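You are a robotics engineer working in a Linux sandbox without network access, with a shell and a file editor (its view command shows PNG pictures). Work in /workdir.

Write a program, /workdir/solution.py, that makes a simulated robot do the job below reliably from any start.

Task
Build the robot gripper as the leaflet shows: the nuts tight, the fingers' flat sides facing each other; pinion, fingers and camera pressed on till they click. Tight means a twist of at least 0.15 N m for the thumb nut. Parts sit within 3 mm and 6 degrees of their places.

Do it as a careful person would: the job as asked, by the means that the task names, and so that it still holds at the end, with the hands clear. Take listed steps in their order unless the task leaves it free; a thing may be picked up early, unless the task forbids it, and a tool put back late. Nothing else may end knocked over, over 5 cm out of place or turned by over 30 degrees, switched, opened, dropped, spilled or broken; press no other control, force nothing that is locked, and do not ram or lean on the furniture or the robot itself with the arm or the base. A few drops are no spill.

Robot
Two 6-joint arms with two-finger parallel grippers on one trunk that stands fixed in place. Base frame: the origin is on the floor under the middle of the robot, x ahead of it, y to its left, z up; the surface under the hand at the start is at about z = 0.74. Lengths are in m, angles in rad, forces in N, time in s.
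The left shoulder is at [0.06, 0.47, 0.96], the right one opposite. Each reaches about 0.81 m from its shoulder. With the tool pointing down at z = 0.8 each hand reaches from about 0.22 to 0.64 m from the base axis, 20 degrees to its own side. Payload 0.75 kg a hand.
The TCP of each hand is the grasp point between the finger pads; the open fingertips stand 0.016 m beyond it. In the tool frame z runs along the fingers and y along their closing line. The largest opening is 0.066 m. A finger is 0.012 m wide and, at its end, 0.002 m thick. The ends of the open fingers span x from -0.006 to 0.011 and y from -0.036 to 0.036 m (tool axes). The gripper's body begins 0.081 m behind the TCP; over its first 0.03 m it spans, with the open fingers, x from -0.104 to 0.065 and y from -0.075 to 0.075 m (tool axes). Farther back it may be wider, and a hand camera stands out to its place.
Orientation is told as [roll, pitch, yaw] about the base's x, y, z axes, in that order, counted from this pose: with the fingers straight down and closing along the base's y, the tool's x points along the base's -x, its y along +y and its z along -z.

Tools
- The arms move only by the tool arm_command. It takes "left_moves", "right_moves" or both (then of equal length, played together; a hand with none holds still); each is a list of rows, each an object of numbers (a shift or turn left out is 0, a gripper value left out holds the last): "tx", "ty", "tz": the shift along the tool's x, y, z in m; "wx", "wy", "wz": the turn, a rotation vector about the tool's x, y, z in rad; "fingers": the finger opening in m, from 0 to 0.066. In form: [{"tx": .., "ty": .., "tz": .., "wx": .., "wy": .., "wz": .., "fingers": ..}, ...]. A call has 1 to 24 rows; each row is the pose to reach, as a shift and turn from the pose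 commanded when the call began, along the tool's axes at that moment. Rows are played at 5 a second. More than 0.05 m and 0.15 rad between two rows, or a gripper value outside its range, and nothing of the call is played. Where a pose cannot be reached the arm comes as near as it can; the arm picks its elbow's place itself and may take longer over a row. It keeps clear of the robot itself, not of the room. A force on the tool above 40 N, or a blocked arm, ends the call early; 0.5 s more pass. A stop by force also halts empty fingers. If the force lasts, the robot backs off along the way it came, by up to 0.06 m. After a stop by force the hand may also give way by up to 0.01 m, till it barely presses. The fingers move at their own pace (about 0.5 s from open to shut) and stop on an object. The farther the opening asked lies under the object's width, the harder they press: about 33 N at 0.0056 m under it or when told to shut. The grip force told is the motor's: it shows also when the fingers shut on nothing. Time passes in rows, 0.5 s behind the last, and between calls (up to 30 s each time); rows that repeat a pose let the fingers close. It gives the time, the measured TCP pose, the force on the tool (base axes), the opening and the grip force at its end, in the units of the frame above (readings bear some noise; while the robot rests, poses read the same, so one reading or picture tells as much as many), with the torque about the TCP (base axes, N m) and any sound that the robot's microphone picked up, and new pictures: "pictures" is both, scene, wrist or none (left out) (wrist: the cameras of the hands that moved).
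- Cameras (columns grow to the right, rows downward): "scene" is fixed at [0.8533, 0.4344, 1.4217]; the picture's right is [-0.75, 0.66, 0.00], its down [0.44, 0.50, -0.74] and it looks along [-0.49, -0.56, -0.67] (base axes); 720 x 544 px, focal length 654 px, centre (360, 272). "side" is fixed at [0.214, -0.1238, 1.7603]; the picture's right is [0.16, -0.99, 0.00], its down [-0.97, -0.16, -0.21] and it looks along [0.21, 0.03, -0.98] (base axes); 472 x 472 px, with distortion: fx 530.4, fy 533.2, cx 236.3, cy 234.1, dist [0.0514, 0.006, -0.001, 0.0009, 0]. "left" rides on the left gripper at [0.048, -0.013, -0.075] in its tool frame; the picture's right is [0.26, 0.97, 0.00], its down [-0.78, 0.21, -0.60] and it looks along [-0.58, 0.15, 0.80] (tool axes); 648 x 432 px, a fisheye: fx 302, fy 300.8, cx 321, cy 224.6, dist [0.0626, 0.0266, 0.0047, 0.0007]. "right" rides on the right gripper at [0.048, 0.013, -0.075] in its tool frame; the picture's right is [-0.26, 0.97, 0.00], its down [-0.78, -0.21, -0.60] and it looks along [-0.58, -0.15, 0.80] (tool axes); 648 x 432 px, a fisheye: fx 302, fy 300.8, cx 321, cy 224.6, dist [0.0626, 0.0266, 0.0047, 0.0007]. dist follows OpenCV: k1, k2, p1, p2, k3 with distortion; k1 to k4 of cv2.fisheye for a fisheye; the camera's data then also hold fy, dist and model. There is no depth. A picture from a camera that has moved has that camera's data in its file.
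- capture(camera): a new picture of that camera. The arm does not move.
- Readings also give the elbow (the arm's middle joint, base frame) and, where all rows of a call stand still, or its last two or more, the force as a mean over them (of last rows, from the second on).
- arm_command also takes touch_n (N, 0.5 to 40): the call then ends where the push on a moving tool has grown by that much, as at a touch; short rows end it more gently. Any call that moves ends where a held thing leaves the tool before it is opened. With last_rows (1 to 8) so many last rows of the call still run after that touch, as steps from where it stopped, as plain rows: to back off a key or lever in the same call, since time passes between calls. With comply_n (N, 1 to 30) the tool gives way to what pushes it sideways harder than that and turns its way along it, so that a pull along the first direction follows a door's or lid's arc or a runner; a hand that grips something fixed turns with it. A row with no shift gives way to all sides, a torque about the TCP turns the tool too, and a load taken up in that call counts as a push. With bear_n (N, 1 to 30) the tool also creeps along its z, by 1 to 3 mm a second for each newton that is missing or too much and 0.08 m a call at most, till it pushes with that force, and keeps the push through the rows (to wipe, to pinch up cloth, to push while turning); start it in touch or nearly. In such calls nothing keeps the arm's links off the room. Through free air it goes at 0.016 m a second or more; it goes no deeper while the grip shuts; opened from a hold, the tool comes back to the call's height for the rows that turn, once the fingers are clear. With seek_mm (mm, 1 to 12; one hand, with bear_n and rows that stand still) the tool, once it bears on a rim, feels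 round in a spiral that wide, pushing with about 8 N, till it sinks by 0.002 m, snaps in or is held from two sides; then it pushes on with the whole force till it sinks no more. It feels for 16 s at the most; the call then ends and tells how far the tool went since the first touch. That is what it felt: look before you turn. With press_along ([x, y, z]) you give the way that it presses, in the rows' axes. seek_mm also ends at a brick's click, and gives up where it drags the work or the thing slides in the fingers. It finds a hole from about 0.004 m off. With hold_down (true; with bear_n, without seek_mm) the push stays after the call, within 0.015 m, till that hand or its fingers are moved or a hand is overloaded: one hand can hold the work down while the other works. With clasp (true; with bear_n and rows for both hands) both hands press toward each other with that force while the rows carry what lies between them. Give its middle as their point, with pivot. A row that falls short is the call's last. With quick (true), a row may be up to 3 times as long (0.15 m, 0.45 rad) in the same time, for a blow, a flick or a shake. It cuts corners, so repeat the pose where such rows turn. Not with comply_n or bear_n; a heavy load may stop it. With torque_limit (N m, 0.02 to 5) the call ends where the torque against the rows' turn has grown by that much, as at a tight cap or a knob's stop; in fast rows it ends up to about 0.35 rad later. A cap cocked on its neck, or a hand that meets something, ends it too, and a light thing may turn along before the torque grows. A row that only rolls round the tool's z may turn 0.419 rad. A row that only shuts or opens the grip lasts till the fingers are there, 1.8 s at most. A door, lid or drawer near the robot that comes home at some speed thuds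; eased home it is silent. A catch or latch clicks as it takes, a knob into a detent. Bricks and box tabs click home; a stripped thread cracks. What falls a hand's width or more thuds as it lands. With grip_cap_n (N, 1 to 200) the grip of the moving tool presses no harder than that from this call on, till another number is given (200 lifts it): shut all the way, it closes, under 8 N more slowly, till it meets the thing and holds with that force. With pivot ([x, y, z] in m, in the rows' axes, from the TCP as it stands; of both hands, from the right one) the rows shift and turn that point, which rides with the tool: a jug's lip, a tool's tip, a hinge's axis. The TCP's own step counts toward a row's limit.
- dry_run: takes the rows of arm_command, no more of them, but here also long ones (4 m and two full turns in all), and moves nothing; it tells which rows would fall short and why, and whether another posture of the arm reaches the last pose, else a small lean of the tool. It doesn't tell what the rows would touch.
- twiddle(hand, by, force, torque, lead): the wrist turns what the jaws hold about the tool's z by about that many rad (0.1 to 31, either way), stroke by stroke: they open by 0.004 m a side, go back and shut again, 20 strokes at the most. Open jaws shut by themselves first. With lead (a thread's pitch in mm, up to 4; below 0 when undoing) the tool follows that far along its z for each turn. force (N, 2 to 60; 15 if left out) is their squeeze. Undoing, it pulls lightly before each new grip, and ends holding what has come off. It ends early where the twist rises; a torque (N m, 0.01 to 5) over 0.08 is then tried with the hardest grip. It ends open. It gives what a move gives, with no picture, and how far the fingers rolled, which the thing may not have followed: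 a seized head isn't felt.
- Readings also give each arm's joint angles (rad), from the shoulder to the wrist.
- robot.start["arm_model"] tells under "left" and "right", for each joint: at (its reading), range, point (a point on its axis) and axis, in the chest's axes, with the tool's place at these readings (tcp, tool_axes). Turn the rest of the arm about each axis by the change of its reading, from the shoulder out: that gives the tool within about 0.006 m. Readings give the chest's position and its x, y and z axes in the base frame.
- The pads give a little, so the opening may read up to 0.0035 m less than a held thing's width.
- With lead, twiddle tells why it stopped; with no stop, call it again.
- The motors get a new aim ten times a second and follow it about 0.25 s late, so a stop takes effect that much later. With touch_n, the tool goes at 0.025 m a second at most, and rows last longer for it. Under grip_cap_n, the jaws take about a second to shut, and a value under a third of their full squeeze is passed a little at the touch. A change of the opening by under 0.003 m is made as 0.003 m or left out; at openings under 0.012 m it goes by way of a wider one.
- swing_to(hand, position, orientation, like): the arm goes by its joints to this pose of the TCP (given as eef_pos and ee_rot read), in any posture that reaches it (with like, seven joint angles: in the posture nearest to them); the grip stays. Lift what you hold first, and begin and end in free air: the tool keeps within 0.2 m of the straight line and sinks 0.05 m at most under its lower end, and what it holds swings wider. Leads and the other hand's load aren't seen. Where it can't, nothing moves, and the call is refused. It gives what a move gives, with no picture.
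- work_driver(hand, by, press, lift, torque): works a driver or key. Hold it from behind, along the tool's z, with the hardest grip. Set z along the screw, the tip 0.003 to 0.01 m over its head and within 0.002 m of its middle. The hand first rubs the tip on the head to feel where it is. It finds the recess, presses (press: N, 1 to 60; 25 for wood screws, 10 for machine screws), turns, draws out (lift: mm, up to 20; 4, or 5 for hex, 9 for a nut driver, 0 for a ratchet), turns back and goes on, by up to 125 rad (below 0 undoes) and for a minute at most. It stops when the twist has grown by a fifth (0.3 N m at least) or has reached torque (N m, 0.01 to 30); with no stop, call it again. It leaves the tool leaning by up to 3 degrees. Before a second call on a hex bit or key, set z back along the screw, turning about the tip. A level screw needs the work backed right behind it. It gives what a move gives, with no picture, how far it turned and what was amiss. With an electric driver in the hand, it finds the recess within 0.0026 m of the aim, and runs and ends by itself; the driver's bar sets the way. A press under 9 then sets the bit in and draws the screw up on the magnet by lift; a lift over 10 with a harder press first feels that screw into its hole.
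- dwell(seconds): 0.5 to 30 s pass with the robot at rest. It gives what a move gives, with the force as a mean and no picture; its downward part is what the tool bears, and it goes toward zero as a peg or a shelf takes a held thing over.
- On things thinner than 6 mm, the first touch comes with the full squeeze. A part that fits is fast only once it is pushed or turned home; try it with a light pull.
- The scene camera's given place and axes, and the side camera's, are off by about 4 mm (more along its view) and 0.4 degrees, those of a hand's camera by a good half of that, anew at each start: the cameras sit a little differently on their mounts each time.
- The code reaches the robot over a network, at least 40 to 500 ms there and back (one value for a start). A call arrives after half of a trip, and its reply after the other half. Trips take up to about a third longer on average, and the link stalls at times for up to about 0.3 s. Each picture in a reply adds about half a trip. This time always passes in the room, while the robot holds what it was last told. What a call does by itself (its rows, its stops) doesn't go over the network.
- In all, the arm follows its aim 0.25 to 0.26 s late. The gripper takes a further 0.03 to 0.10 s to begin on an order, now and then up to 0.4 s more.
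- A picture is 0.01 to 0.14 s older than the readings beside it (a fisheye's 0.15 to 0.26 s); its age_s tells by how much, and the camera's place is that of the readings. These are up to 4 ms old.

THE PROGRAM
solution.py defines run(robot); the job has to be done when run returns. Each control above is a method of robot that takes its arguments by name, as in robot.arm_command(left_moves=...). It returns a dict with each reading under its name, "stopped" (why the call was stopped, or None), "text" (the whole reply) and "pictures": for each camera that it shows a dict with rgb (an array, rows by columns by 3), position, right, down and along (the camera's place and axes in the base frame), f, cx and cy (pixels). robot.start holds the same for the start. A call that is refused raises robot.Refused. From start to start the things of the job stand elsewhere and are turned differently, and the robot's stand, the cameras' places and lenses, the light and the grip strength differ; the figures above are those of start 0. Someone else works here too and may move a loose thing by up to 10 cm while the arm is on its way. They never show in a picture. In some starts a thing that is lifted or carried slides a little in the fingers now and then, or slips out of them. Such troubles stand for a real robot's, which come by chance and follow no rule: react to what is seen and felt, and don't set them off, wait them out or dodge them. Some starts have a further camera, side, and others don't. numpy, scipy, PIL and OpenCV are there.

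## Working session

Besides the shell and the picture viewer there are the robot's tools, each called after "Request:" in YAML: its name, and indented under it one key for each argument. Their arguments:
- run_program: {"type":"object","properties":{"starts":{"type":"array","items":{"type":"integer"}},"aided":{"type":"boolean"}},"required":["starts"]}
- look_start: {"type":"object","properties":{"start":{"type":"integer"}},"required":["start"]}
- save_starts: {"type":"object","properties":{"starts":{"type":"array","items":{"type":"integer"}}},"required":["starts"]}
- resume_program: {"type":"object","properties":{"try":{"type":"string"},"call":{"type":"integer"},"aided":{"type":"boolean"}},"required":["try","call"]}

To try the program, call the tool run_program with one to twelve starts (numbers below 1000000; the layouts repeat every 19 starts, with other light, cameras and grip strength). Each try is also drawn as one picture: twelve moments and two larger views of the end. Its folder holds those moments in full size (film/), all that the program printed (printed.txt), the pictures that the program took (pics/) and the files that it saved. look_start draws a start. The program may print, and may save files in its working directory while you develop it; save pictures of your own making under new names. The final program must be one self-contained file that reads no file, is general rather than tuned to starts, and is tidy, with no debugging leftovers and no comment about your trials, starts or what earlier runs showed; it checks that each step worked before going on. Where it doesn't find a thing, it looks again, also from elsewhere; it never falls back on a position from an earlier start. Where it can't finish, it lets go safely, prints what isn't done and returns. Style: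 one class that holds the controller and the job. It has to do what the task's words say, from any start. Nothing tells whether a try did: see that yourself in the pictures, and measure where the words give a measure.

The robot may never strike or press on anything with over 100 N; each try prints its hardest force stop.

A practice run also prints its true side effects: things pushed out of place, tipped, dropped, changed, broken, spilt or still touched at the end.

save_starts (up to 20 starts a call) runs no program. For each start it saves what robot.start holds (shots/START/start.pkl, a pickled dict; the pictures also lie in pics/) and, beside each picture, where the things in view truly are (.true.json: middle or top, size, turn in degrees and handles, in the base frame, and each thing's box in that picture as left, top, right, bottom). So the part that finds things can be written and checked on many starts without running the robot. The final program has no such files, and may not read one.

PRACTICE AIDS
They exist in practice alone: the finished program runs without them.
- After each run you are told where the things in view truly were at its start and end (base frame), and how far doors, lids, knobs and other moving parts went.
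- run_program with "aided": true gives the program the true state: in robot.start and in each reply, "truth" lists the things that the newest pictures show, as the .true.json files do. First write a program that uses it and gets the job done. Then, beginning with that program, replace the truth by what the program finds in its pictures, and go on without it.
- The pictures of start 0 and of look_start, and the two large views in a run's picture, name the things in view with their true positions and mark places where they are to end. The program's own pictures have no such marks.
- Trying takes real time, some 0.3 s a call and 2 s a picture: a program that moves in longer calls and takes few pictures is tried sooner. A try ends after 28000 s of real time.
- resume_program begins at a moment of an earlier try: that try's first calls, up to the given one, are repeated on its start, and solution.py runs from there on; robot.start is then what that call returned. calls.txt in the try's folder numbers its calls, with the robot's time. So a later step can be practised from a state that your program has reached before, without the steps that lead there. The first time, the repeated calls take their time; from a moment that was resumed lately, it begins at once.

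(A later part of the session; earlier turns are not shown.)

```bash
        self.approach(arm, job)
        for aside in itertools.islice(self.likely_spots(job), 16):
            off = self.land(arm, job, aside, step.depth + 0.007, step.depth - 0.004)
            start, poses = arm.tool, []
            if np.hypot(*(off[:2] - aside)) < 1.6 * MM:
                poses = self.arc(arm, start, (start @ arm.load.hold)[:3, 3], things, arm.load.width, 18)
                self.follow(arm, backward(arm.shoulder, shift(-UP * 0.003) @ np.array([start] + poses)), rest=1, pictures='wrist')
                off = self.observe(arm, job)
            seated, base = arm.tool, job.base
            self.glide(arm, shift(UP * 0.005) @ seated, 0.002, rest=1, pictures='wrist')
            pulled = self.observe(arm, job)
            self.note('pull', job, off, pulled, (arm.tool - seated)[2, 3], len(poses))
            job.base = base
            if pulled[2] - off[2] < 0.5 * (arm.tool - seated)[2, 3] or (arm.tool - seated)[2, 3] < 1.5 * MM:
                self.glide(arm, shift(-UP * MM) @ seated, 0.002, rest=1)
                step.turned = STROKE_STEP * len(poses)
                return self.leave(arm, job)
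            job.misses.append(off[:2])
            self.follow(arm, backward(arm.shoulder, shift(UP * 0.007) @ np.array(poses[::-1] + [start])))
        raise Trouble('the nut does not take on its stud')

    def best_stroke(self, centre, things):
        """The arm, and its first tool pose, for the longest turn of a nut whose middle is at a point."""
        options = []
        for arm, tilt in itertools.product(self.arms, (0, 0.2, -0.2, 0.35, -0.35, 0.5, -0.5, 0.65, -0.65, 0.8, -0.8)):
            if any(merit > 4.5 * (1 - 0.5 * abs(tilt)) for merit, _, _ in options):
                continue
            turns = [rot_z(-a) @ DOWN @ rot_y(tilt) for a in np.arange(0, 2 * np.pi, STROKE_STEP)]
            tools = [pose(R, centre - R @ PADS) for R in turns]
            free = [self.can_turn_at(arm, tool, things, NUT_OPENING) for tool in tools]
            for i, tool in enumerate(tools):
                if free[i] and not free[i - 1]:
                    length = STROKE_STEP * ((free[i:] + free[:i]).index(False) - 1)
                    options.append((min(length, 4.5) * (1 - 0.5 * abs(tilt)) - 0.1 * arm.parked, arm, tool))
        if not options or max(merit for merit, _, _ in options) < 0.3:
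            raise Trouble('no hand can turn the nut')
        return max(options, key=lambda option: option[0])[1:]

    def twist_felt(self, arm):
        """The clockwise twist that the hand puts on what it holds, by how far its last joint trails the command."""
        return STIFFNESS[5] * (self.lag(arm)[5] - FRICTION[5]) / -arm.tool[2, 2]

    def tighten(self, step):
        """Turn a nut that has taken on its stud down, stroke by stroke, till it holds a firm twist."""
        things = self.obstacles(step.part)
        arm, first = self.best_stroke(move(self.base @ step.place, UP * (NUT_GRIP + 0.003)), things)
        first = inverse(self.base @ step.place @ shift(UP * (NUT_GRIP + 0.003))) @ first
        view = self.look_from(arm, self.base @ step.place @ shift(UP * 0.03) @ first @ shift((0, 0, -0.015)), fingers=NUT_OPENING)
        base, poses = self.sight_assembly(view, self.base), []
        base = shift(move(base, step.place[:3, 3]) - move(self.base, step.place[:3, 3])) @ self.base
        while step.turned < 14 * 2 * np.pi:
            seat = base @ step.place @ shift(UP * (NUT_GRIP + max(0, NUT_RUN - 0.9 * PITCH * step.turned / (2 * np.pi))))
            if poses:
                back = [M for M in poses[::-1] if angle_of(M @ inverse(poses[0])) > STROKE_STEP / 2]
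                self.follow(arm, backward(arm.shoulder, np.array(back + [seat @ first] * 2)))
            elif not self.come_down(arm, seat @ first):
                raise Trouble('the hand met something beside the nut')
            self.work_fingers(arm, 0)
            if not 0.016 < arm.opening < 0.0235:
                self.work_fingers(arm, NUT_OPENING)
                raise Trouble('the fingers did not close on the nut as they should')
            poses = [seat @ first] + self.arc(arm, seat @ first, seat[:3, 3], things, NUT_OPENING, 40)
            done, step.done = self.stroke(arm, poses)
            step.turned += STROKE_STEP * done
            self.note('stroke', step, arm, done, len(poses))
            self.relax(arm)
            self.work_fingers(arm, NUT_OPENING)
            if step.done:
                self.glide(arm, arm.tool @ shift((0, 0, -0.035)), rest=1, pictures='wrist')
                return self.check_part(self.hand_view(arm), step.part, base)
            poses = poses[:done + 1]
        raise Trouble('the nut does not get tight')

    def stroke(self, arm, poses):
        """Turn a gripped nut through some tool poses; gives how many steps it went, and whether it is tight."""
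        path, done = backward(arm.shoulder, shift(-UP * 0.003) @ np.array(poses)), 0
        while done < len(path) - 1:
            stopped = self.send(arm, self.aims_along(arm, path[done + 1:], rest=1), torque_limit=0.16)
            done = max(done + 1, int(np.argmin(np.abs(path - arm.q).max(1))))
            self.note('turned', arm, stopped, self.twist_felt(arm))
            if stopped or self.twist_felt(arm) > 0.12:
                q, way = arm.q, (path[done] - path[done - 1]) / STROKE_STEP
                q[:5] = (path[done] + way * (q - path[done])[5] / way[5])[:5]
                for k in range(1, 9):
                    self.follow(arm, [q + way * 0.025 * i for i in (2 * k - 1, 2 * k)], rest=1)
                    self.note('creep', arm, k, self.twist_felt(arm))
                    if self.twist_felt(arm) > TIGHT:
                        return done, True
                done = min(len(path) - 1, done + 3)
        return done, False
E
cat > src/k_job.py <<'E'
from j_nut import *


class Job(Nuts):

    # ------------------------------------------------------------ the job

    def recover(self):
        """Get the hands clear and empty after a step went wrong."""
        for arm in self.arms:
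            if not arm.parked:
                if not arm.load and arm.opening < 0.004:
                    self.work_fingers(arm, 0.012)
                self.glide(arm, self.raised(arm, arm.tool, 0.035) if arm.load else arm.tool @ shift((0, 0, -0.035)))
            if arm.load:
                self.stow(arm)

    def take_step(self, step):
        if not step.part:
            self.fit_part(step)
        if step.name == 'nut':
            self.tighten(step)
        step.done = True

    def persist(self, action, *arguments):
        """Try something till it works, with the hands cleared after each failure."""
        troubled = False
        for _ in range(10):
            try:
                if troubled:
                    self.recover()
                action(*arguments)
                return True
            except Trouble as trouble:
                self.note('trouble', trouble)
                troubled = True
        return False

    def build(self):
        if self.base is None:
            self.persist(self.calibrate)
            self.persist(self.survey)
            self.note('ready')
        for step in self.steps:
            if not step.done:
                if not self.persist(self.take_step, step):
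                    break
                self.note('done', step)
        for arm in self.arms:
            self.park(arm)
E
python - <<'E'
def sub(f,a,b,n=1):
    s=open(f).read(); assert s.count(a)>=1,(f,a); open(f,'w').write(s.replace(a,b) if n==0 else s.replace(a,b,n))
f='/workdir/src/d_kit.py'
sub(f,"REGRIP = 1.5\n","REGRIP = 1.5\nPITCH, NUT_RUN, NUT_GRIP, NUT_OPENING, STROKE_STEP, TIGHT = 0.001, 0.0062, 0.011, 0.031, 0.13, 0.26\n")
sub(f,"""        kind.leans = ""","""        kind.clicks = kind.name in ('pinion', 'finger', 'camera')
        kind.forces = (14, 21, 27, 32, 36, 36) if kind.clicks else {'keeper': (), 'pad': (12, 22)}.get(kind.name, (10,))
        kind.leans = """)
E
cat > dev/exp.py <<'E'
import sys; sys.path.insert(0,'/workdir/dev')
from dbg import *
import dbg,traceback,resource
cv2.setNumThreads(1)
Top=[v for v in vars(dbg._top).values() if isinstance(v,type) and issubclass(v,Core)]; Top=max(Top,key=lambda c:len(c.__mro__))
class Proxy:
    def __init__(s,r,n=0): s.r,s.n,s.start,s.Refused=r,n,r.start,r.Refused
    def __getattr__(s,k):
        f=getattr(s.r,k)
        def g(*a,**kw):
            s.n+=1
            try: r=f(*a,**kw)
            except s.Refused as e: open('calls.log','a').write('%d %s REFUSED %s\n'%(s.n,k,e)); raise
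            if 'text' in r:
                t=[l for l in r['text'].split('\n') if l and not l.startswith(('left_','right_','chest','time_s','right joints allow','left joints allow'))]
                open('calls.log','a').write('%d %.1f %s %s\n'%(s.n,r.get('time_s',0),k,t or ''))
            return r
        return g
def r1(x,k=1e3): return (np.asarray(x)*k).round(1)
class Dev(Top):
    pic=0; hp=0
    def hand_view(s,arm,picture=None):
        v=Top.hand_view(s,arm,picture); v.rgb=np.asarray(s.reply['pictures'][arm.name]['rgb']); return v
    def shot(s,tag,view,groups,camera=None,**k):
        s.pic+=1
        try: cv2.imwrite('%03d_%s.jpg'%(s.pic,tag),overlay(view,groups,camera,**k)[...,::-1],[1,88])
        except Exception as e: s.say('no shot',e)
        return '#%d'%s.pic
    def say(s,*a):
        t=' '.join(str(x) for x in ('[%d %.0f]'%(s.robot.n,s.reply['time_s']),*a)); open('log.txt','a').write(t+'\n')
    def heard(s):
        return sorted(set(l[:70] for l in s.reply['text'].split('\n') if l and not l.startswith(('left_','right_','chest','time','right joints allow','left joints allow','Pictures','pictures')))) or ''
    def rel(s,p): return (move(inverse(s.base)@p.pose,p.kind.shape.middle)*1e3).round()
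    def asm(s,b): return [(sh,b@N) for sh,N in [(s.base_shape,np.eye(4))]+s.fitted(0)+s.fitted(1)+s.fitted(-1)]
    def lg(s,arm): return ((s.lag(arm)-leads(arm,arm.q)[0])*1e3).round().astype(int)
    def note(s,tag,*a):
        if tag=='inspect': v,p,r=a; s.say(tag,p.kind.name,'%.2f rival %.2f tilt %.0f'%(p.score,r,np.degrees(np.arccos(np.clip(p.pose[2,2],-1,1)))),s.rel(p),s.shot(tag,v,[[(p.kind.shape,p.pose)]]))
        elif tag=='anchor': s.say(tag,a[0].name,a[0].anchored,s.lg(a[0]))
        elif tag=='base': s.say(tag,'%.2f %d'%(a[1].support,a[1].count))
        elif tag=='geometry': s.geo='rms %.2f'%np.sqrt(np.mean(a[1]**2))
        elif tag=='survey': s.say(tag,len(a[0]))
        elif tag=='ready': s.say(tag,s.geo,pr(s.base).round(1),len(s.parts),[(p.kind.name,round(p.score,2)) for p in s.parts if p.score<0.75]); s.save('ready')
        elif tag=='open end': s.say(tag,'%.2f'%a[1],a[2])
        elif tag=='move': p,P=a; s.say('MOVE',p.kind.name,P.arm.name,'final' if P.final else 'down',[round(np.degrees(np.arccos(min(1,-(M@P.grip)[2,2])))) for M in (p.pose,P.place)],'elbow',[round(backward(P.arm.shoulder,M@P.grip)[2],2) for M in (p.pose,P.place)],'w %.0f'%(P.width*1e3),r1(move(P.grip,PADS)))
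        elif tag=='hover': v,f,p=a; s.say(tag,'%.2f'%f.score,pr(inverse(p.pose)@f.pose).round(1),s.shot(tag,v,[[(f.kind.shape,f.pose)]]))
        elif tag=='down': s.say(tag,pr(inverse(a[1])@a[0].tool).round(1))
        elif tag=='shut': s.say(tag,a[0].name,pr(inverse(a[1])@a[0].tool).round(1),'open %.1f of %.1f'%(a[0].opening*1e3,a[2].width*1e3),s.reply[a[0].name+'_grip_force'])
        elif tag=='hold': v,arm,f=a; c=contrast(v,arm.mount,arm.load.kind.shape,f.pose,arm.load.kind.colour); s.say(' ',tag,'sup %.2f n %d in %.2f'%(f.support,f.count,c.inside),pr(inverse(arm.load.hold)@f.pose).round(1),s.shot(tag,v,[[(arm.load.kind.shape,f.pose)]],arm.mount))
        elif tag=='assembly':
            v,f,g=a; L=v.arm.load; s.last_asm=f.support
            s.say(' ',tag,'sup %.2f n %d'%(f.support,f.count),pr(inverse(s.base)@f.pose).round(1),s.shot(tag,v,[s.asm(f.pose)]+([[(L.kind.shape,v.tool@L.hold)]] if L else [])))
        elif tag=='slider': v,b,k,f,B=a; s.say(' ',tag,k,'sup %.2f n %d'%(f.support,f.count),r1(move(f.pose,B[-1][1][:3,3])-B[-1][1][:3,3]),r1(turn_vector(f.pose[:3,:3]),57.3),s.shot(tag,v,[[(sh,b@f.pose@N) for sh,N in B]]))
        elif tag=='try': job,e,arm,aside=a; s.say('TRY',job.step.name,job.landings,r1(e[:2]),'aim',r1(aside),'z %.1f'%((e[2]-job.step.depth)*1e3),r1(e[3:],57.3),'enc %.1f'%(arm.tool[2,3]*1e3),'Fz',arm.force[2],'bias',r1(job.bias[:3]),s.heard())
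        elif tag=='sink': s.say('SINK','left %.1f'%(a[2]*1e3),'F',a[1].force,s.lg(a[1]),s.heard())
        elif tag=='press': s.say('PRESS',a[2],'dz %.1f'%(a[3]*1e3),'F',a[1].force,s.heard())
        elif tag=='home': job,e,arm=a; s.say('HOME',r1(e[:3]),r1(e[3:],57.3),'F',arm.force,'snap' in s.sounds)
        elif tag=='line': s.say('LINE',r1(a[0]))
        elif tag=='pull': job,o,p,dz,n=a; s.say('PULL',r1(o[:3]),r1(p[:3]),'rise %.1f'%(dz*1e3),n)
        elif tag=='turned': s.say(' ',tag,(a[1] or '')[:60],'twist %.2f'%a[2],s.lg(a[0]),a[0].force,s.reply[a[0].name+'_wrist_torque'])
        elif tag=='creep': s.say(' ',tag,a[1],'twist %.2f'%a[2],'q5 %.3f'%a[0].q[5],s.lg(a[0]),s.reply[a[0].name+'_wrist_torque'],'%.1f'%(a[0].opening*1e3),s.heard())
        elif tag=='stroke': st,arm,d,n=a; s.say('STROKE',arm.name,'tilt %.0f'%np.degrees(np.arccos(min(1,-arm.tool[2,2]))),d,'of',n-1,'turns %.2f'%(st.turned/6.283),st.done,'%.1f'%(arm.opening*1e3))
        elif tag=='placed':
            v,p,f,b=a; s.say('PLACED',p.kind.name,'sup %.2f n %d'%(f.support,f.count),r1((f.pose-p.goal)[:3,3]),r1(turn_vector(f.pose[:3,:3]@p.goal[:3,:3].T),57.3),s.shot(tag,v,[[(p.kind.shape,b@f.pose)]]))
        elif tag=='fetched': s.job=a[2]; s.cur=a[1]; s.save('held%d'%s.no(a[0]))
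        elif tag=='trouble':
            s.say('TROUBLE',a[0]); s.troubles=getattr(s,'troubles',0)+1
            if s.troubles>s.most_troubles: raise SystemExit
        elif tag=='done': s.say('DONE',s.no(a[0]),a[0].name,'cpu %.0f'%time.process_time(),'mem',resource.getrusage(0).ru_maxrss//1024); s.save('done%d'%s.no(a[0])); s.after(s.no(a[0]))
        elif tag=='log': s.say(*a)
    most_troubles=8; last=99
    def after(s,i):
        if i>=s.last: raise SystemExit
    def no(s,st): return [x is st for x in s.steps].index(True)
    def save(s,name):
        r,rep=s.robot,s.reply; s.robot=None; s.reply={k:v for k,v in rep.items() if k!='pictures'}
        G={k:v.grips for k,v in s.kit.items()}
        for k in s.kit.values(): k.grips=None
        pickle.dump((r.n,s.__dict__),open('ck_%s.pkl'%name,'wb')); s.robot,s.reply=r,rep; s.say('ck',name,r.n)
        for k,v in s.kit.items(): v.grips=G[k]
def restore(robot,path,cls=Dev):
    n,d=pickle.load(open(path,'rb')); c=cls.__new__(cls); c.__dict__.update(d); c.robot=Proxy(robot,n)
    for k,v in make_kit().items(): c.kit[k].__dict__.update(v.__dict__)
    for a,b in zip(c.steps,steps_of_leaflet()): a.depth=b.depth
    c.troubles=0
    if 'time_s' in robot.start: c.take_readings(robot.start)
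    return c
def load_ck(path):
    n,d=pickle.load(open(path,'rb')); c=Dev.__new__(Dev); c.__dict__.update(d); return c
def guarded(c,f):
    try: f()
    except SystemExit: pass
    except Exception: c.say('CRASH',traceback.format_exc()); print('CRASH',traceback.format_exc()[-300:])
    print('done',sum(s.done for s in c.steps),'troubles',getattr(c,'troubles',0))
E
sed -i "s/\[0-9\]\[0-9\]\[0-9\]_\*.png/[0-9][0-9][0-9]_*.jpg/; s/d=d if '\/' in d else sorted(glob.glob('\/workdir\/runs\/'+d+'\*'))\[-1\]/d=d if '\/' in d else sorted(glob.glob('\/workdir\/runs\/'+d.replace(':','_start')+('' if ':' in d else '*')))[-1]/" dev/sheet.py
cat > solution.py <<'E'
import sys; sys.path.insert(0,'/workdir/dev')
from exp import *
def run(robot):
    c=Dev(Proxy(robot)); guarded(c,c.build)
E
python - <<'E'
import re
s=open('/workdir/dev/t_plan.py').read()
s=s.replace("placed=False","step=None,shunned=[]").replace("not p.placed","not p.step").replace("st.depth+0.01,[])","st.depth+0.01)").replace("part.placed=True","part.step=st").replace("c.base@st.place@part.kind.alike","shift(UP*part.kind.drop)@c.base@st.place@part.kind.alike")
open('/workdir/dev/t_plan.py','w').write(s)
E
time python dev/t_plan.py
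```

```text
start 1: servo[l30>30 c1.1] track[l14>14 c0.2] pinion[FAIL] rack[r26>14 c0.6] rack[r25>37 c1.2] keeper[l22>22 c0.5] keeper[l7>7 c0.2] nut[r0>0 l7>7 c0.1] nut[r5>7 c0.1] nut[r7>7 l0>0 c0.0] nut[r14>14 c0.5] finger[r15>14 c0.2] finger[r29>29 c0.8] pad[r14>14 c0.2] pad[r15>14 l14>14 c0.2] camera[l7>7 c0.1] 40s
start 11: servo[l0>0 c0.0] track[l0>0 c0.0] pinion[l7>7 l57>45 c2.8] rack[l13>7 c0.6] rack[r3>1 l13>0 c0.0] keeper[l0>0 c0.0] keeper[l0>0 c0.0] nut[r6>7 l60>29 c2.0] nut[r29>29 c1.3] nut[r15>14 l0>0 c0.0] nut[r22>22 c0.7] finger[r0>0 l7>7 c0.1] finger[l37>37 c1.6] pad[l21>22 c0.5] pad[l0>0 c0.0] camera[l7>7 c0.1] 47s
start 12: servo[r15>14 c0.3] track[l15>14 c0.5] pinion[l25>26 l57>45 c2.8] rack[r19>7 c0.3] rack[FAIL] keeper[l22>22 c0.8] keeper[l14>14 c0.2] nut[l29>30 c1.3] nut[r7>7 c0.1] nut[r22>22 c0.9] finger[r14>14 c0.2] finger[r30>29 c0.9] pad[r12>14 c0.2] pad[r29>29 c0.8] camera[l7>7 c0.2] 33s
start 14: servo[r20>14 c0.6] track[l22>22 c0.5] pinion[l14>14 c0.4] rack[r19>7 c0.6] rack[FAIL] keeper[l30>30 c0.9] keeper[l15>14 c0.2] nut[r29>29 c1.7] nut[r7>7 c0.1] nut[r22>22 c1.0] nut[l29>30 c1.3] finger[r14>14 c0.2] finger[r30>29 c0.9] pad[r15>14 c0.3] pad[r30>29 c0.9] camera[l14>14 c0.2] 34s
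start 16: servo[r7>7 c0.1] track[l1>0 r0>0 c0.0] pinion[r0>0 c0.0] rack[r11>0 c0.0] rack[r26>67 c4.0] keeper[l7>7 r0>0 c0.0] keeper[l22>22 r0>0 c0.0] nut[r35>7 c0.4] nut[r0>0 c0.0] nut[r0>0 c0.0] nut[r0>0 c0.0] finger[r0>0 c0.0] finger[r0>0 c0.0] pad[r0>0 c0.0] pad[r0>0 c0.8] camera[l37>37 r7>7 c0.1] 42s
start 17: servo[r15>14 c0.2] track[l15>14 c0.5] pinion[r14>14 c0.2] rack[r19>7 c0.2] rack[r18>29 c1.1] keeper[l22>22 c0.7] keeper[l14>14 c0.2] nut[r29>30 c1.4] nut[l29>30 c1.6] nut[r22>22 c0.8] nut[r53>37 c2.4] finger[r14>14 c0.2] finger[r29>29 c0.8] pad[r15>14 c0.2] pad[FAIL] camera[l7>7 c0.1] 28s
start 2: servo[r12>7 c0.3] track[r0>0 c0.0] pinion[l37>37 c1.3] rack[r4>7 c0.1] rack[r3>7 c0.0] keeper[l0>0 r0>0 c0.0] keeper[l7>7 r0>0 c0.0] nut[r14>14 c0.3] nut[r0>0 c0.0] nut[r7>7 c0.1] nut[r0>0 c0.0] finger[r0>0 c0.0] finger[r7>7 c0.1] pad[r4>0 c0.3] pad[r6>7 c0.1] camera[l0>0 r7>7 c0.1] 46s
start 3: servo[l1>0 r0>0 c0.0] track[r22>22 c0.5] pinion[l29>29 c0.8] rack[r12>0 c0.0] rack[r3>14 c0.2] keeper[l37>37 c1.7] keeper[l29>30 c0.8] nut[r22>22 c0.7] nut[r0>0 c0.0] nut[r12>14 c0.3] nut[FAIL] finger[r0>0 c0.0] finger[r14>14 c0.2] pad[r7>7 c0.1] pad[r15>14 c0.4] camera[l22>22 c1.4] 32s
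start 4: servo[l3>0 c0.0] track[l6>0 c0.0] pinion[l0>0 c0.0] rack[l18>14 c0.7] rack[l11>0 c0.0] keeper[l0>0 c0.1] keeper[l0>0 c0.0] nut[l11>14 c0.3] nut[r29>29 c1.3] nut[r0>0 l0>0 c0.0] nut[l7>7 c0.1] finger[r0>0 l7>7 c0.1] finger[l22>22 c0.7] pad[l37>37 c1.4] pad[FAIL] camera[l7>7 c0.1] 43s
start 5: servo[r21>22 c0.5] track[l0>0 r0>0 c0.0] pinion[l37>37 c1.3] rack[r11>0 c0.0] rack[r11>22 c0.4] keeper[l0>0 r0>0 c0.0] keeper[l7>7 r0>0 c0.0] nut[r7>7 c0.3] nut[FAIL] nut[r0>0 c0.0] nut[r7>7 c0.1] finger[r0>0 c0.0] finger[r0>0 c0.0] pad[r0>0 c0.0] pad[r0>0 c0.0] camera[FAIL] 44s
start 7: servo[r0>0 c0.0] track[r7>7 c0.1] pinion[r7>7 c0.1] rack[r34>7 c0.4] keeper[r22>22 c1.0] keeper[l37>37 c1.5] nut[r0>0 c0.0] nut[r0>0 c0.0] nut[r0>0 c0.0] nut[r0>0 c0.0] finger[r0>0 c0.0] finger[r0>0 c0.0] pad[r6>7 c0.1] pad[r7>7 c0.1] camera[l0>0 r7>7 c0.1] 40s
start 8: servo[l0>0 r0>0 c0.0] track[l1>0 r7>7 c0.1] pinion[r7>7 c0.1] rack[r11>0 c0.0] rack[r11>0 c0.0] keeper[l7>7 r0>0 c0.0] keeper[l0>0 r0>0 c0.0] nut[r6>7 c0.2] nut[r0>0 c0.0] nut[r29>29 c1.4] nut[r7>7 c0.1] finger[r0>0 c0.0] finger[r0>0 c0.0] pad[r0>0 c0.0] pad[FAIL] camera[l43>45 r7>7 c0.1] 55s

real	5m1.221s
user	9m15.031s
sys	0m5.041s
```

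Request:
run_program:
  starts: [0,10,13,15]

```text
start 0: the program ran to its end; ended at 1942 s after 718 calls; force stops 3, the hardest at 48 N; side effects: none; picture: runs/033_start0/film.png
truly, at the start (base frame, m): servo middle [0.559, -0.009, 0.776], turned 127.0 degrees; rack track middle [0.348, 0.115, 0.758], turned -90.0 degrees; rack middle [0.328, -0.158, 0.763], turned 104.0 degrees; keeper strip middle [0.506, 0.115, 0.764], turned -90.0 degrees; fingertip pad middle [0.375, -0.343, 0.761], turned -147.0 degrees; rack middle [0.359, -0.423, 0.763], turned -11.0 degrees; keeper strip middle [0.552, 0.115, 0.764], turned -90.0 degrees; fingertip pad middle [0.294, -0.239, 0.761], turned -22.0 degrees; pinion middle [0.386, 0.238, 0.758], turned 90.0 degrees; finger middle [0.433, -0.255, 0.782], turned -90.0 degrees; finger middle [0.433, -0.31, 0.782], turned -90.0 degrees; thumb nut middle [0.538, -0.343, 0.758], turned -116.0 degrees; thumb nut middle [0.54, -0.073, 0.758], turned -53.0 degrees; thumb nut middle [0.478, -0.407, 0.758], turned 142.0 degrees; thumb nut middle [0.526, -0.242, 0.758], turned -81.0 degrees; wrist camera middle [0.476, 0.259, 0.771], turned 28.0 degrees
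truly, at the end (base frame, m): servo middle [0.465, -0.111, 0.782], turned -90.0 degrees; rack track middle [0.464, -0.099, 0.8], turned -90.0 degrees; rack middle [0.469, -0.115, 0.811], turned 90.0 degrees; keeper strip middle [0.486, -0.1, 0.809], turned 90.0 degrees; fingertip pad middle [0.464, -0.071, 0.874], turned 90.0 degrees; rack middle [0.46, -0.088, 0.811], turned -90.0 degrees; keeper strip middle [0.441, -0.099, 0.809], turned -90.0 degrees; fingertip pad middle [0.465, -0.131, 0.874], turned -90.0 degrees; pinion middle [0.465, -0.1, 0.809], turned -176.0 degrees; finger middle [0.465, -0.136, 0.848], turned 90.0 degrees; finger middle [0.464, -0.067, 0.848], turned -89.0 degrees; thumb nut middle [0.442, -0.038, 0.819], turned 130.0 degrees; thumb nut middle [0.487, -0.038, 0.819], turned 7.0 degrees; thumb nut middle [0.442, -0.162, 0.819], turned 166.0 degrees; thumb nut middle [0.487, -0.162, 0.819], turned -53.0 degrees; wrist camera middle [0.415, -0.1, 0.781], turned 90.0 degrees
done 16 troubles 1

start 10: the program ran to its end; ended at 1676 s after 561 calls; force stops 0; side effects: none; picture: runs/033_start10/film.png
truly, at the start (base frame, m): servo middle [0.378, 0.052, 0.776], turned 35.0 degrees; rack track middle [0.426, 0.402, 0.758], turned -102.0 degrees; rack middle [0.384, -0.179, 0.763], turned -19.0 degrees; keeper strip middle [0.556, 0.265, 0.764], turned -90.0 degrees; fingertip pad middle [0.405, -0.03, 0.761], turned -58.0 degrees; rack middle [0.397, -0.297, 0.763], turned -123.0 degrees; keeper strip middle [0.602, 0.265, 0.764], turned -90.0 degrees; fingertip pad middle [0.397, -0.062, 0.761], turned 84.0 degrees; pinion middle [0.376, 0.157, 0.758], turned -113.0 degrees; finger middle [0.483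, -0.105, 0.782], turned -90.0 degrees; finger middle [0.483, -0.16, 0.782], turned -90.0 degrees; thumb nut middle [0.618, 0.012, 0.758], turned 161.0 degrees; thumb nut middle [0.426, -0.113, 0.758], turned -83.0 degrees; thumb nut middle [0.618, -0.166, 0.758], turned -13.0 degrees; thumb nut middle [0.622, -0.269, 0.758], turned 139.0 degrees; wrist camera middle [0.622, 0.142, 0.771], turned -139.0 degrees
truly, at the end (base frame, m): servo middle [0.514, 0.039, 0.782], turned -90.0 degrees; rack track middle [0.514, 0.051, 0.8], turned -90.0 degrees; rack middle [0.519, 0.041, 0.811], turned 90.0 degrees; keeper strip middle [0.536, 0.051, 0.809], turned -90.0 degrees; fingertip pad middle [0.406, -0.03, 0.761], turned -58.0 degrees; rack middle [0.51, 0.061, 0.811], turned -90.0 degrees; keeper strip middle [0.492, 0.051, 0.809], turned -91.0 degrees; fingertip pad middle [0.398, -0.062, 0.761], turned 84.0 degrees; pinion middle [0.514, 0.05, 0.809], turned -166.0 degrees; finger middle [0.484, -0.105, 0.782], turned -90.0 degrees; finger middle [0.484, -0.16, 0.782], turned -90.0 degrees; thumb nut middle [0.619, 0.012, 0.758], turned 161.0 degrees; thumb nut middle [0.537, 0.112, 0.819], turned -47.0 degrees; thumb nut middle [0.536, -0.012, 0.819], turned 31.0 degrees; thumb nut middle [0.492, 0.112, 0.819], turned -162.0 degrees; wrist camera middle [0.623, 0.142, 0.771], turned -139.0 degrees
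done 10 troubles 9

start 13: the program ran to its end; ended at 1576 s after 507 calls; force stops 0; side effects: none; picture: runs/033_start13/film.png
truly, at the start (base frame, m): servo middle [0.352, -0.091, 0.776], turned 10.0 degrees; rack track middle [0.349, 0.191, 0.758], turned -47.0 degrees; rack middle [0.322, -0.188, 0.763], turned 4.0 degrees; keeper strip middle [0.506, 0.115, 0.764], turned -90.0 degrees; fingertip pad middle [0.394, -0.399, 0.761], turned 37.0 degrees; rack middle [0.401, -0.214, 0.763], turned 163.0 degrees; keeper strip middle [0.552, 0.115, 0.764], turned -90.0 degrees; fingertip pad middle [0.304, -0.313, 0.761], turned 4.0 degrees; pinion middle [0.455, 0.128, 0.758], turned 25.0 degrees; finger middle [0.433, -0.255, 0.782], turned -90.0 degrees; finger middle [0.433, -0.31, 0.782], turned -90.0 degrees; thumb nut middle [0.474, -0.374, 0.758], turned -23.0 degrees; thumb nut middle [0.528, -0.179, 0.758], turned 170.0 degrees; thumb nut middle [0.605, -0.121, 0.748], turned 73.0 degrees; thumb nut middle [0.393, -0.456, 0.758], turned -168.0 degrees; wrist camera middle [0.566, -0.076, 0.771], turned -137.0 degrees
truly, at the end (base frame, m): servo middle [0.464, -0.11, 0.782], turned -91.0 degrees; rack track middle [0.465, -0.099, 0.8], turned -90.0 degrees; rack middle [0.46, -0.083, 0.811], turned -90.0 degrees; keeper strip middle [0.487, -0.099, 0.809], turned -90.0 degrees; fingertip pad middle [0.395, -0.398, 0.761], turned 37.0 degrees; rack middle [0.469, -0.104, 0.811], turned 90.0 degrees; keeper strip middle [0.441, -0.098, 0.809], turned -90.0 degrees; fingertip pad middle [0.305, -0.312, 0.761], turned 4.0 degrees; pinion middle [0.464, -0.099, 0.809], turned 99.0 degrees; finger middle [0.434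, -0.254, 0.782], turned -90.0 degrees; finger middle [0.434, -0.309, 0.782], turned -90.0 degrees; thumb nut middle [0.486, -0.161, 0.819], turned -32.0 degrees; thumb nut middle [0.487, -0.037, 0.819], turned 44.0 degrees; thumb nut middle [0.605, -0.121, 0.748], turned 73.0 degrees; thumb nut middle [0.442, -0.037, 0.819], turned -51.0 degrees; wrist camera middle [0.567, -0.075, 0.771], turned -137.0 degrees
done 10 troubles 9

start 15: the program ran to its end; ended at 1024 s after 400 calls; force stops 0; side effects: none; picture: runs/033_start15/film.png
truly, at the start (base frame, m): servo middle [0.313, 0.135, 0.776], turned 119.0 degrees; rack track middle [0.336, 0.289, 0.758], turned -69.0 degrees; rack middle [0.32, 0.007, 0.763], turned -126.0 degrees; keeper strip middle [0.506, 0.215, 0.764], turned -90.0 degrees; fingertip pad middle [0.291, -0.29, 0.761], turned -47.0 degrees; rack middle [0.348, -0.095, 0.763], turned -43.0 degrees; keeper strip middle [0.552, 0.215, 0.764], turned -90.0 degrees; fingertip pad middle [0.391, -0.221, 0.761], turned -2.0 degrees; pinion middle [0.476, 0.341, 0.758], turned 102.0 degrees; finger middle [0.433, -0.155, 0.782], turned -90.0 degrees; finger middle [0.433, -0.21, 0.782], turned -90.0 degrees; thumb nut middle [0.47, -0.17, 0.758], turned 102.0 degrees; thumb nut middle [0.565, -0.184, 0.758], turned -147.0 degrees; thumb nut middle [0.557, -0.079, 0.758], turned -128.0 degrees; thumb nut middle [0.426, -0.357, 0.758], turned 45.0 degrees; wrist camera middle [0.363, 0.14, 0.771], turned -56.0 degrees
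truly, at the end (base frame, m): servo middle [0.464, -0.01, 0.787], turned -89.0 degrees; rack track middle [0.463, 0.002, 0.804], turned 91.0 degrees; rack middle [0.458, 0.019, 0.815], turned -89.0 degrees; keeper strip middle [0.486, 0.003, 0.814], turned 91.0 degrees; fingertip pad middle [0.291, -0.29, 0.761], turned -47.0 degrees; rack middle [0.467, 0.002, 0.816], turned 91.0 degrees; keeper strip middle [0.44, 0.002, 0.813], turned -89.0 degrees; fingertip pad middle [0.391, -0.221, 0.761], turned -2.0 degrees; pinion middle [0.463, 0.002, 0.813], turned 16.0 degrees; finger middle [0.433, -0.155, 0.782], turned -90.0 degrees; finger middle [0.433, -0.21, 0.782], turned -90.0 degrees; thumb nut middle [0.485, 0.065, 0.821], turned 16.0 degrees; thumb nut middle [0.47, -0.099, 0.76], turned -102.0 degrees; thumb nut middle [0.546, -0.09, 0.76], turned 162.0 degrees; thumb nut middle [0.417, -0.388, 0.748], turned -95.0 degrees; wrist camera middle [0.364, 0.14, 0.771], turned -56.0 degrees
done 8 troubles 9
```

```bash
cd /workdir; for s in 0 10 13 15; do echo "=== $s"; grep -E "TROUBLE|DONE|CRASH|ready" runs/033_start$s/log.txt | cut -c1-150; done
```

```text
=== 0
[31 98] ready rms 0.80 [ 468.2 -101.4  749.3    0.     0.    -0.2] 16 []
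[31 98] ck ready 31
[60 182] DONE 0 servo cpu 32 mem 225
[78 223] DONE 1 track cpu 37 mem 225
[119 344] DONE 2 pinion cpu 49 mem 225
[140 387] DONE 3 rack cpu 52 mem 225
[157 426] DONE 4 rack cpu 57 mem 225
[184 498] DONE 5 keeper cpu 70 mem 233
[212 581] DONE 6 keeper cpu 85 mem 235
[314 856] DONE 7 nut cpu 95 mem 235
[387 1070] DONE 8 nut cpu 104 mem 235
[463 1298] DONE 9 nut cpu 113 mem 235
[531 1510] DONE 10 nut cpu 122 mem 235
[552 1556] DONE 11 finger cpu 128 mem 235
[589 1640] TROUBLE the finger sits badly in the fingers
[642 1769] DONE 12 finger cpu 151 mem 235
[665 1818] DONE 13 pad cpu 155 mem 235
[686 1865] DONE 14 pad cpu 159 mem 235
[716 1937] DONE 15 camera cpu 167 mem 235
=== 10
[32 122] ready rms 0.99 [515.9  48.4 750.1   0.    0.    0. ] 16 []
[32 122] ck ready 32
[48 171] DONE 0 servo cpu 26 mem 174
[66 219] DONE 1 track cpu 30 mem 174
[75 249] TROUBLE the pinion cannot reach its place as it is held
[97 308] DONE 2 pinion cpu 41 mem 245
[126 384] DONE 3 rack cpu 45 mem 245
[163 490] DONE 4 rack cpu 50 mem 245
[177 532] DONE 5 keeper cpu 56 mem 245
[190 566] DONE 6 keeper cpu 62 mem 245
[193 578] TROUBLE no grip takes the nut to its place
[285 853] DONE 7 nut cpu 75 mem 245
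[428 1222] DONE 8 nut cpu 82 mem 245
[445 1279] TROUBLE the nut slipped out of the fingers
[450 1292] TROUBLE no grip takes the nut to its place
[454 1308] TROUBLE no grip takes the nut to its place
[536 1583] DONE 9 nut cpu 113 mem 245
[539 1594] TROUBLE no grip takes the nut to its place
[543 1608] TROUBLE no grip takes the nut to its place
[547 1622] TROUBLE no grip takes the nut to its place
[561 1676] TROUBLE no grip takes the nut to its place
=== 13
[31 113] ready rms 0.69 [460.7 -98.8 749.3   0.    0.    0.1] 16 []
[31 113] ck ready 31
[36 131] TROUBLE the hand met something beside the servo
[54 175] DONE 0 servo cpu 29 mem 182
[83 253] DONE 1 track cpu 36 mem 253
[117 363] DONE 2 pinion cpu 48 mem 253
[135 414] DONE 3 rack cpu 51 mem 253
[156 470] DONE 4 rack cpu 55 mem 253
[163 497] TROUBLE the hand met something beside the keeper
[185 564] TROUBLE the fingers did not close on the keeper as they should
[192 585] TROUBLE the fingers did not close on the keeper as they should
[199 609] TROUBLE the hand met something beside the keeper
[205 635] TROUBLE the hand met something beside the keeper
[233 712] DONE 5 keeper cpu 99 mem 253
[260 808] DONE 6 keeper cpu 113 mem 253
[262 817] TROUBLE no grip takes the nut to its place
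[365 1106] DONE 7 nut cpu 125 mem 253
[432 1324] DONE 8 nut cpu 133 mem 253
[501 1552] DONE 9 nut cpu 143 mem 253
[503 1562] TROUBLE no grip takes the nut to its place
[507 1576] TROUBLE no grip takes the nut to its place
=== 15
[30 105] ready rms 0.89 [467.5   0.7 748.2   0.    0.    0.2] 16 []
[30 105] ck ready 30
[47 155] DONE 0 servo cpu 29 mem 164
[99 283] DONE 1 track cpu 39 mem 164
[121 336] DONE 2 pinion cpu 46 mem 164
[140 382] DONE 3 rack cpu 49 mem 164
[165 436] DONE 4 rack cpu 53 mem 164
[184 486] DONE 5 keeper cpu 61 mem 164
[199 521] DONE 6 keeper cpu 67 mem 164
[207 542] TROUBLE the nut slipped out of the fingers
[323 858] DONE 7 nut cpu 85 mem 234
[359 946] TROUBLE the fingers did not close on the nut as they should
[364 957] TROUBLE the hand met something beside the nut
[370 968] TROUBLE the fingers did not close on the nut as they should
[375 977] TROUBLE the fingers did not close on the nut as they should
[382 990] TROUBLE the fingers did not close on the nut as they should
[389 1003] TROUBLE the fingers did not close on the nut as they should
[395 1015] TROUBLE the fingers did not close on the nut as they should
[400 1024] TROUBLE the fingers did not close on the nut as they should
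```

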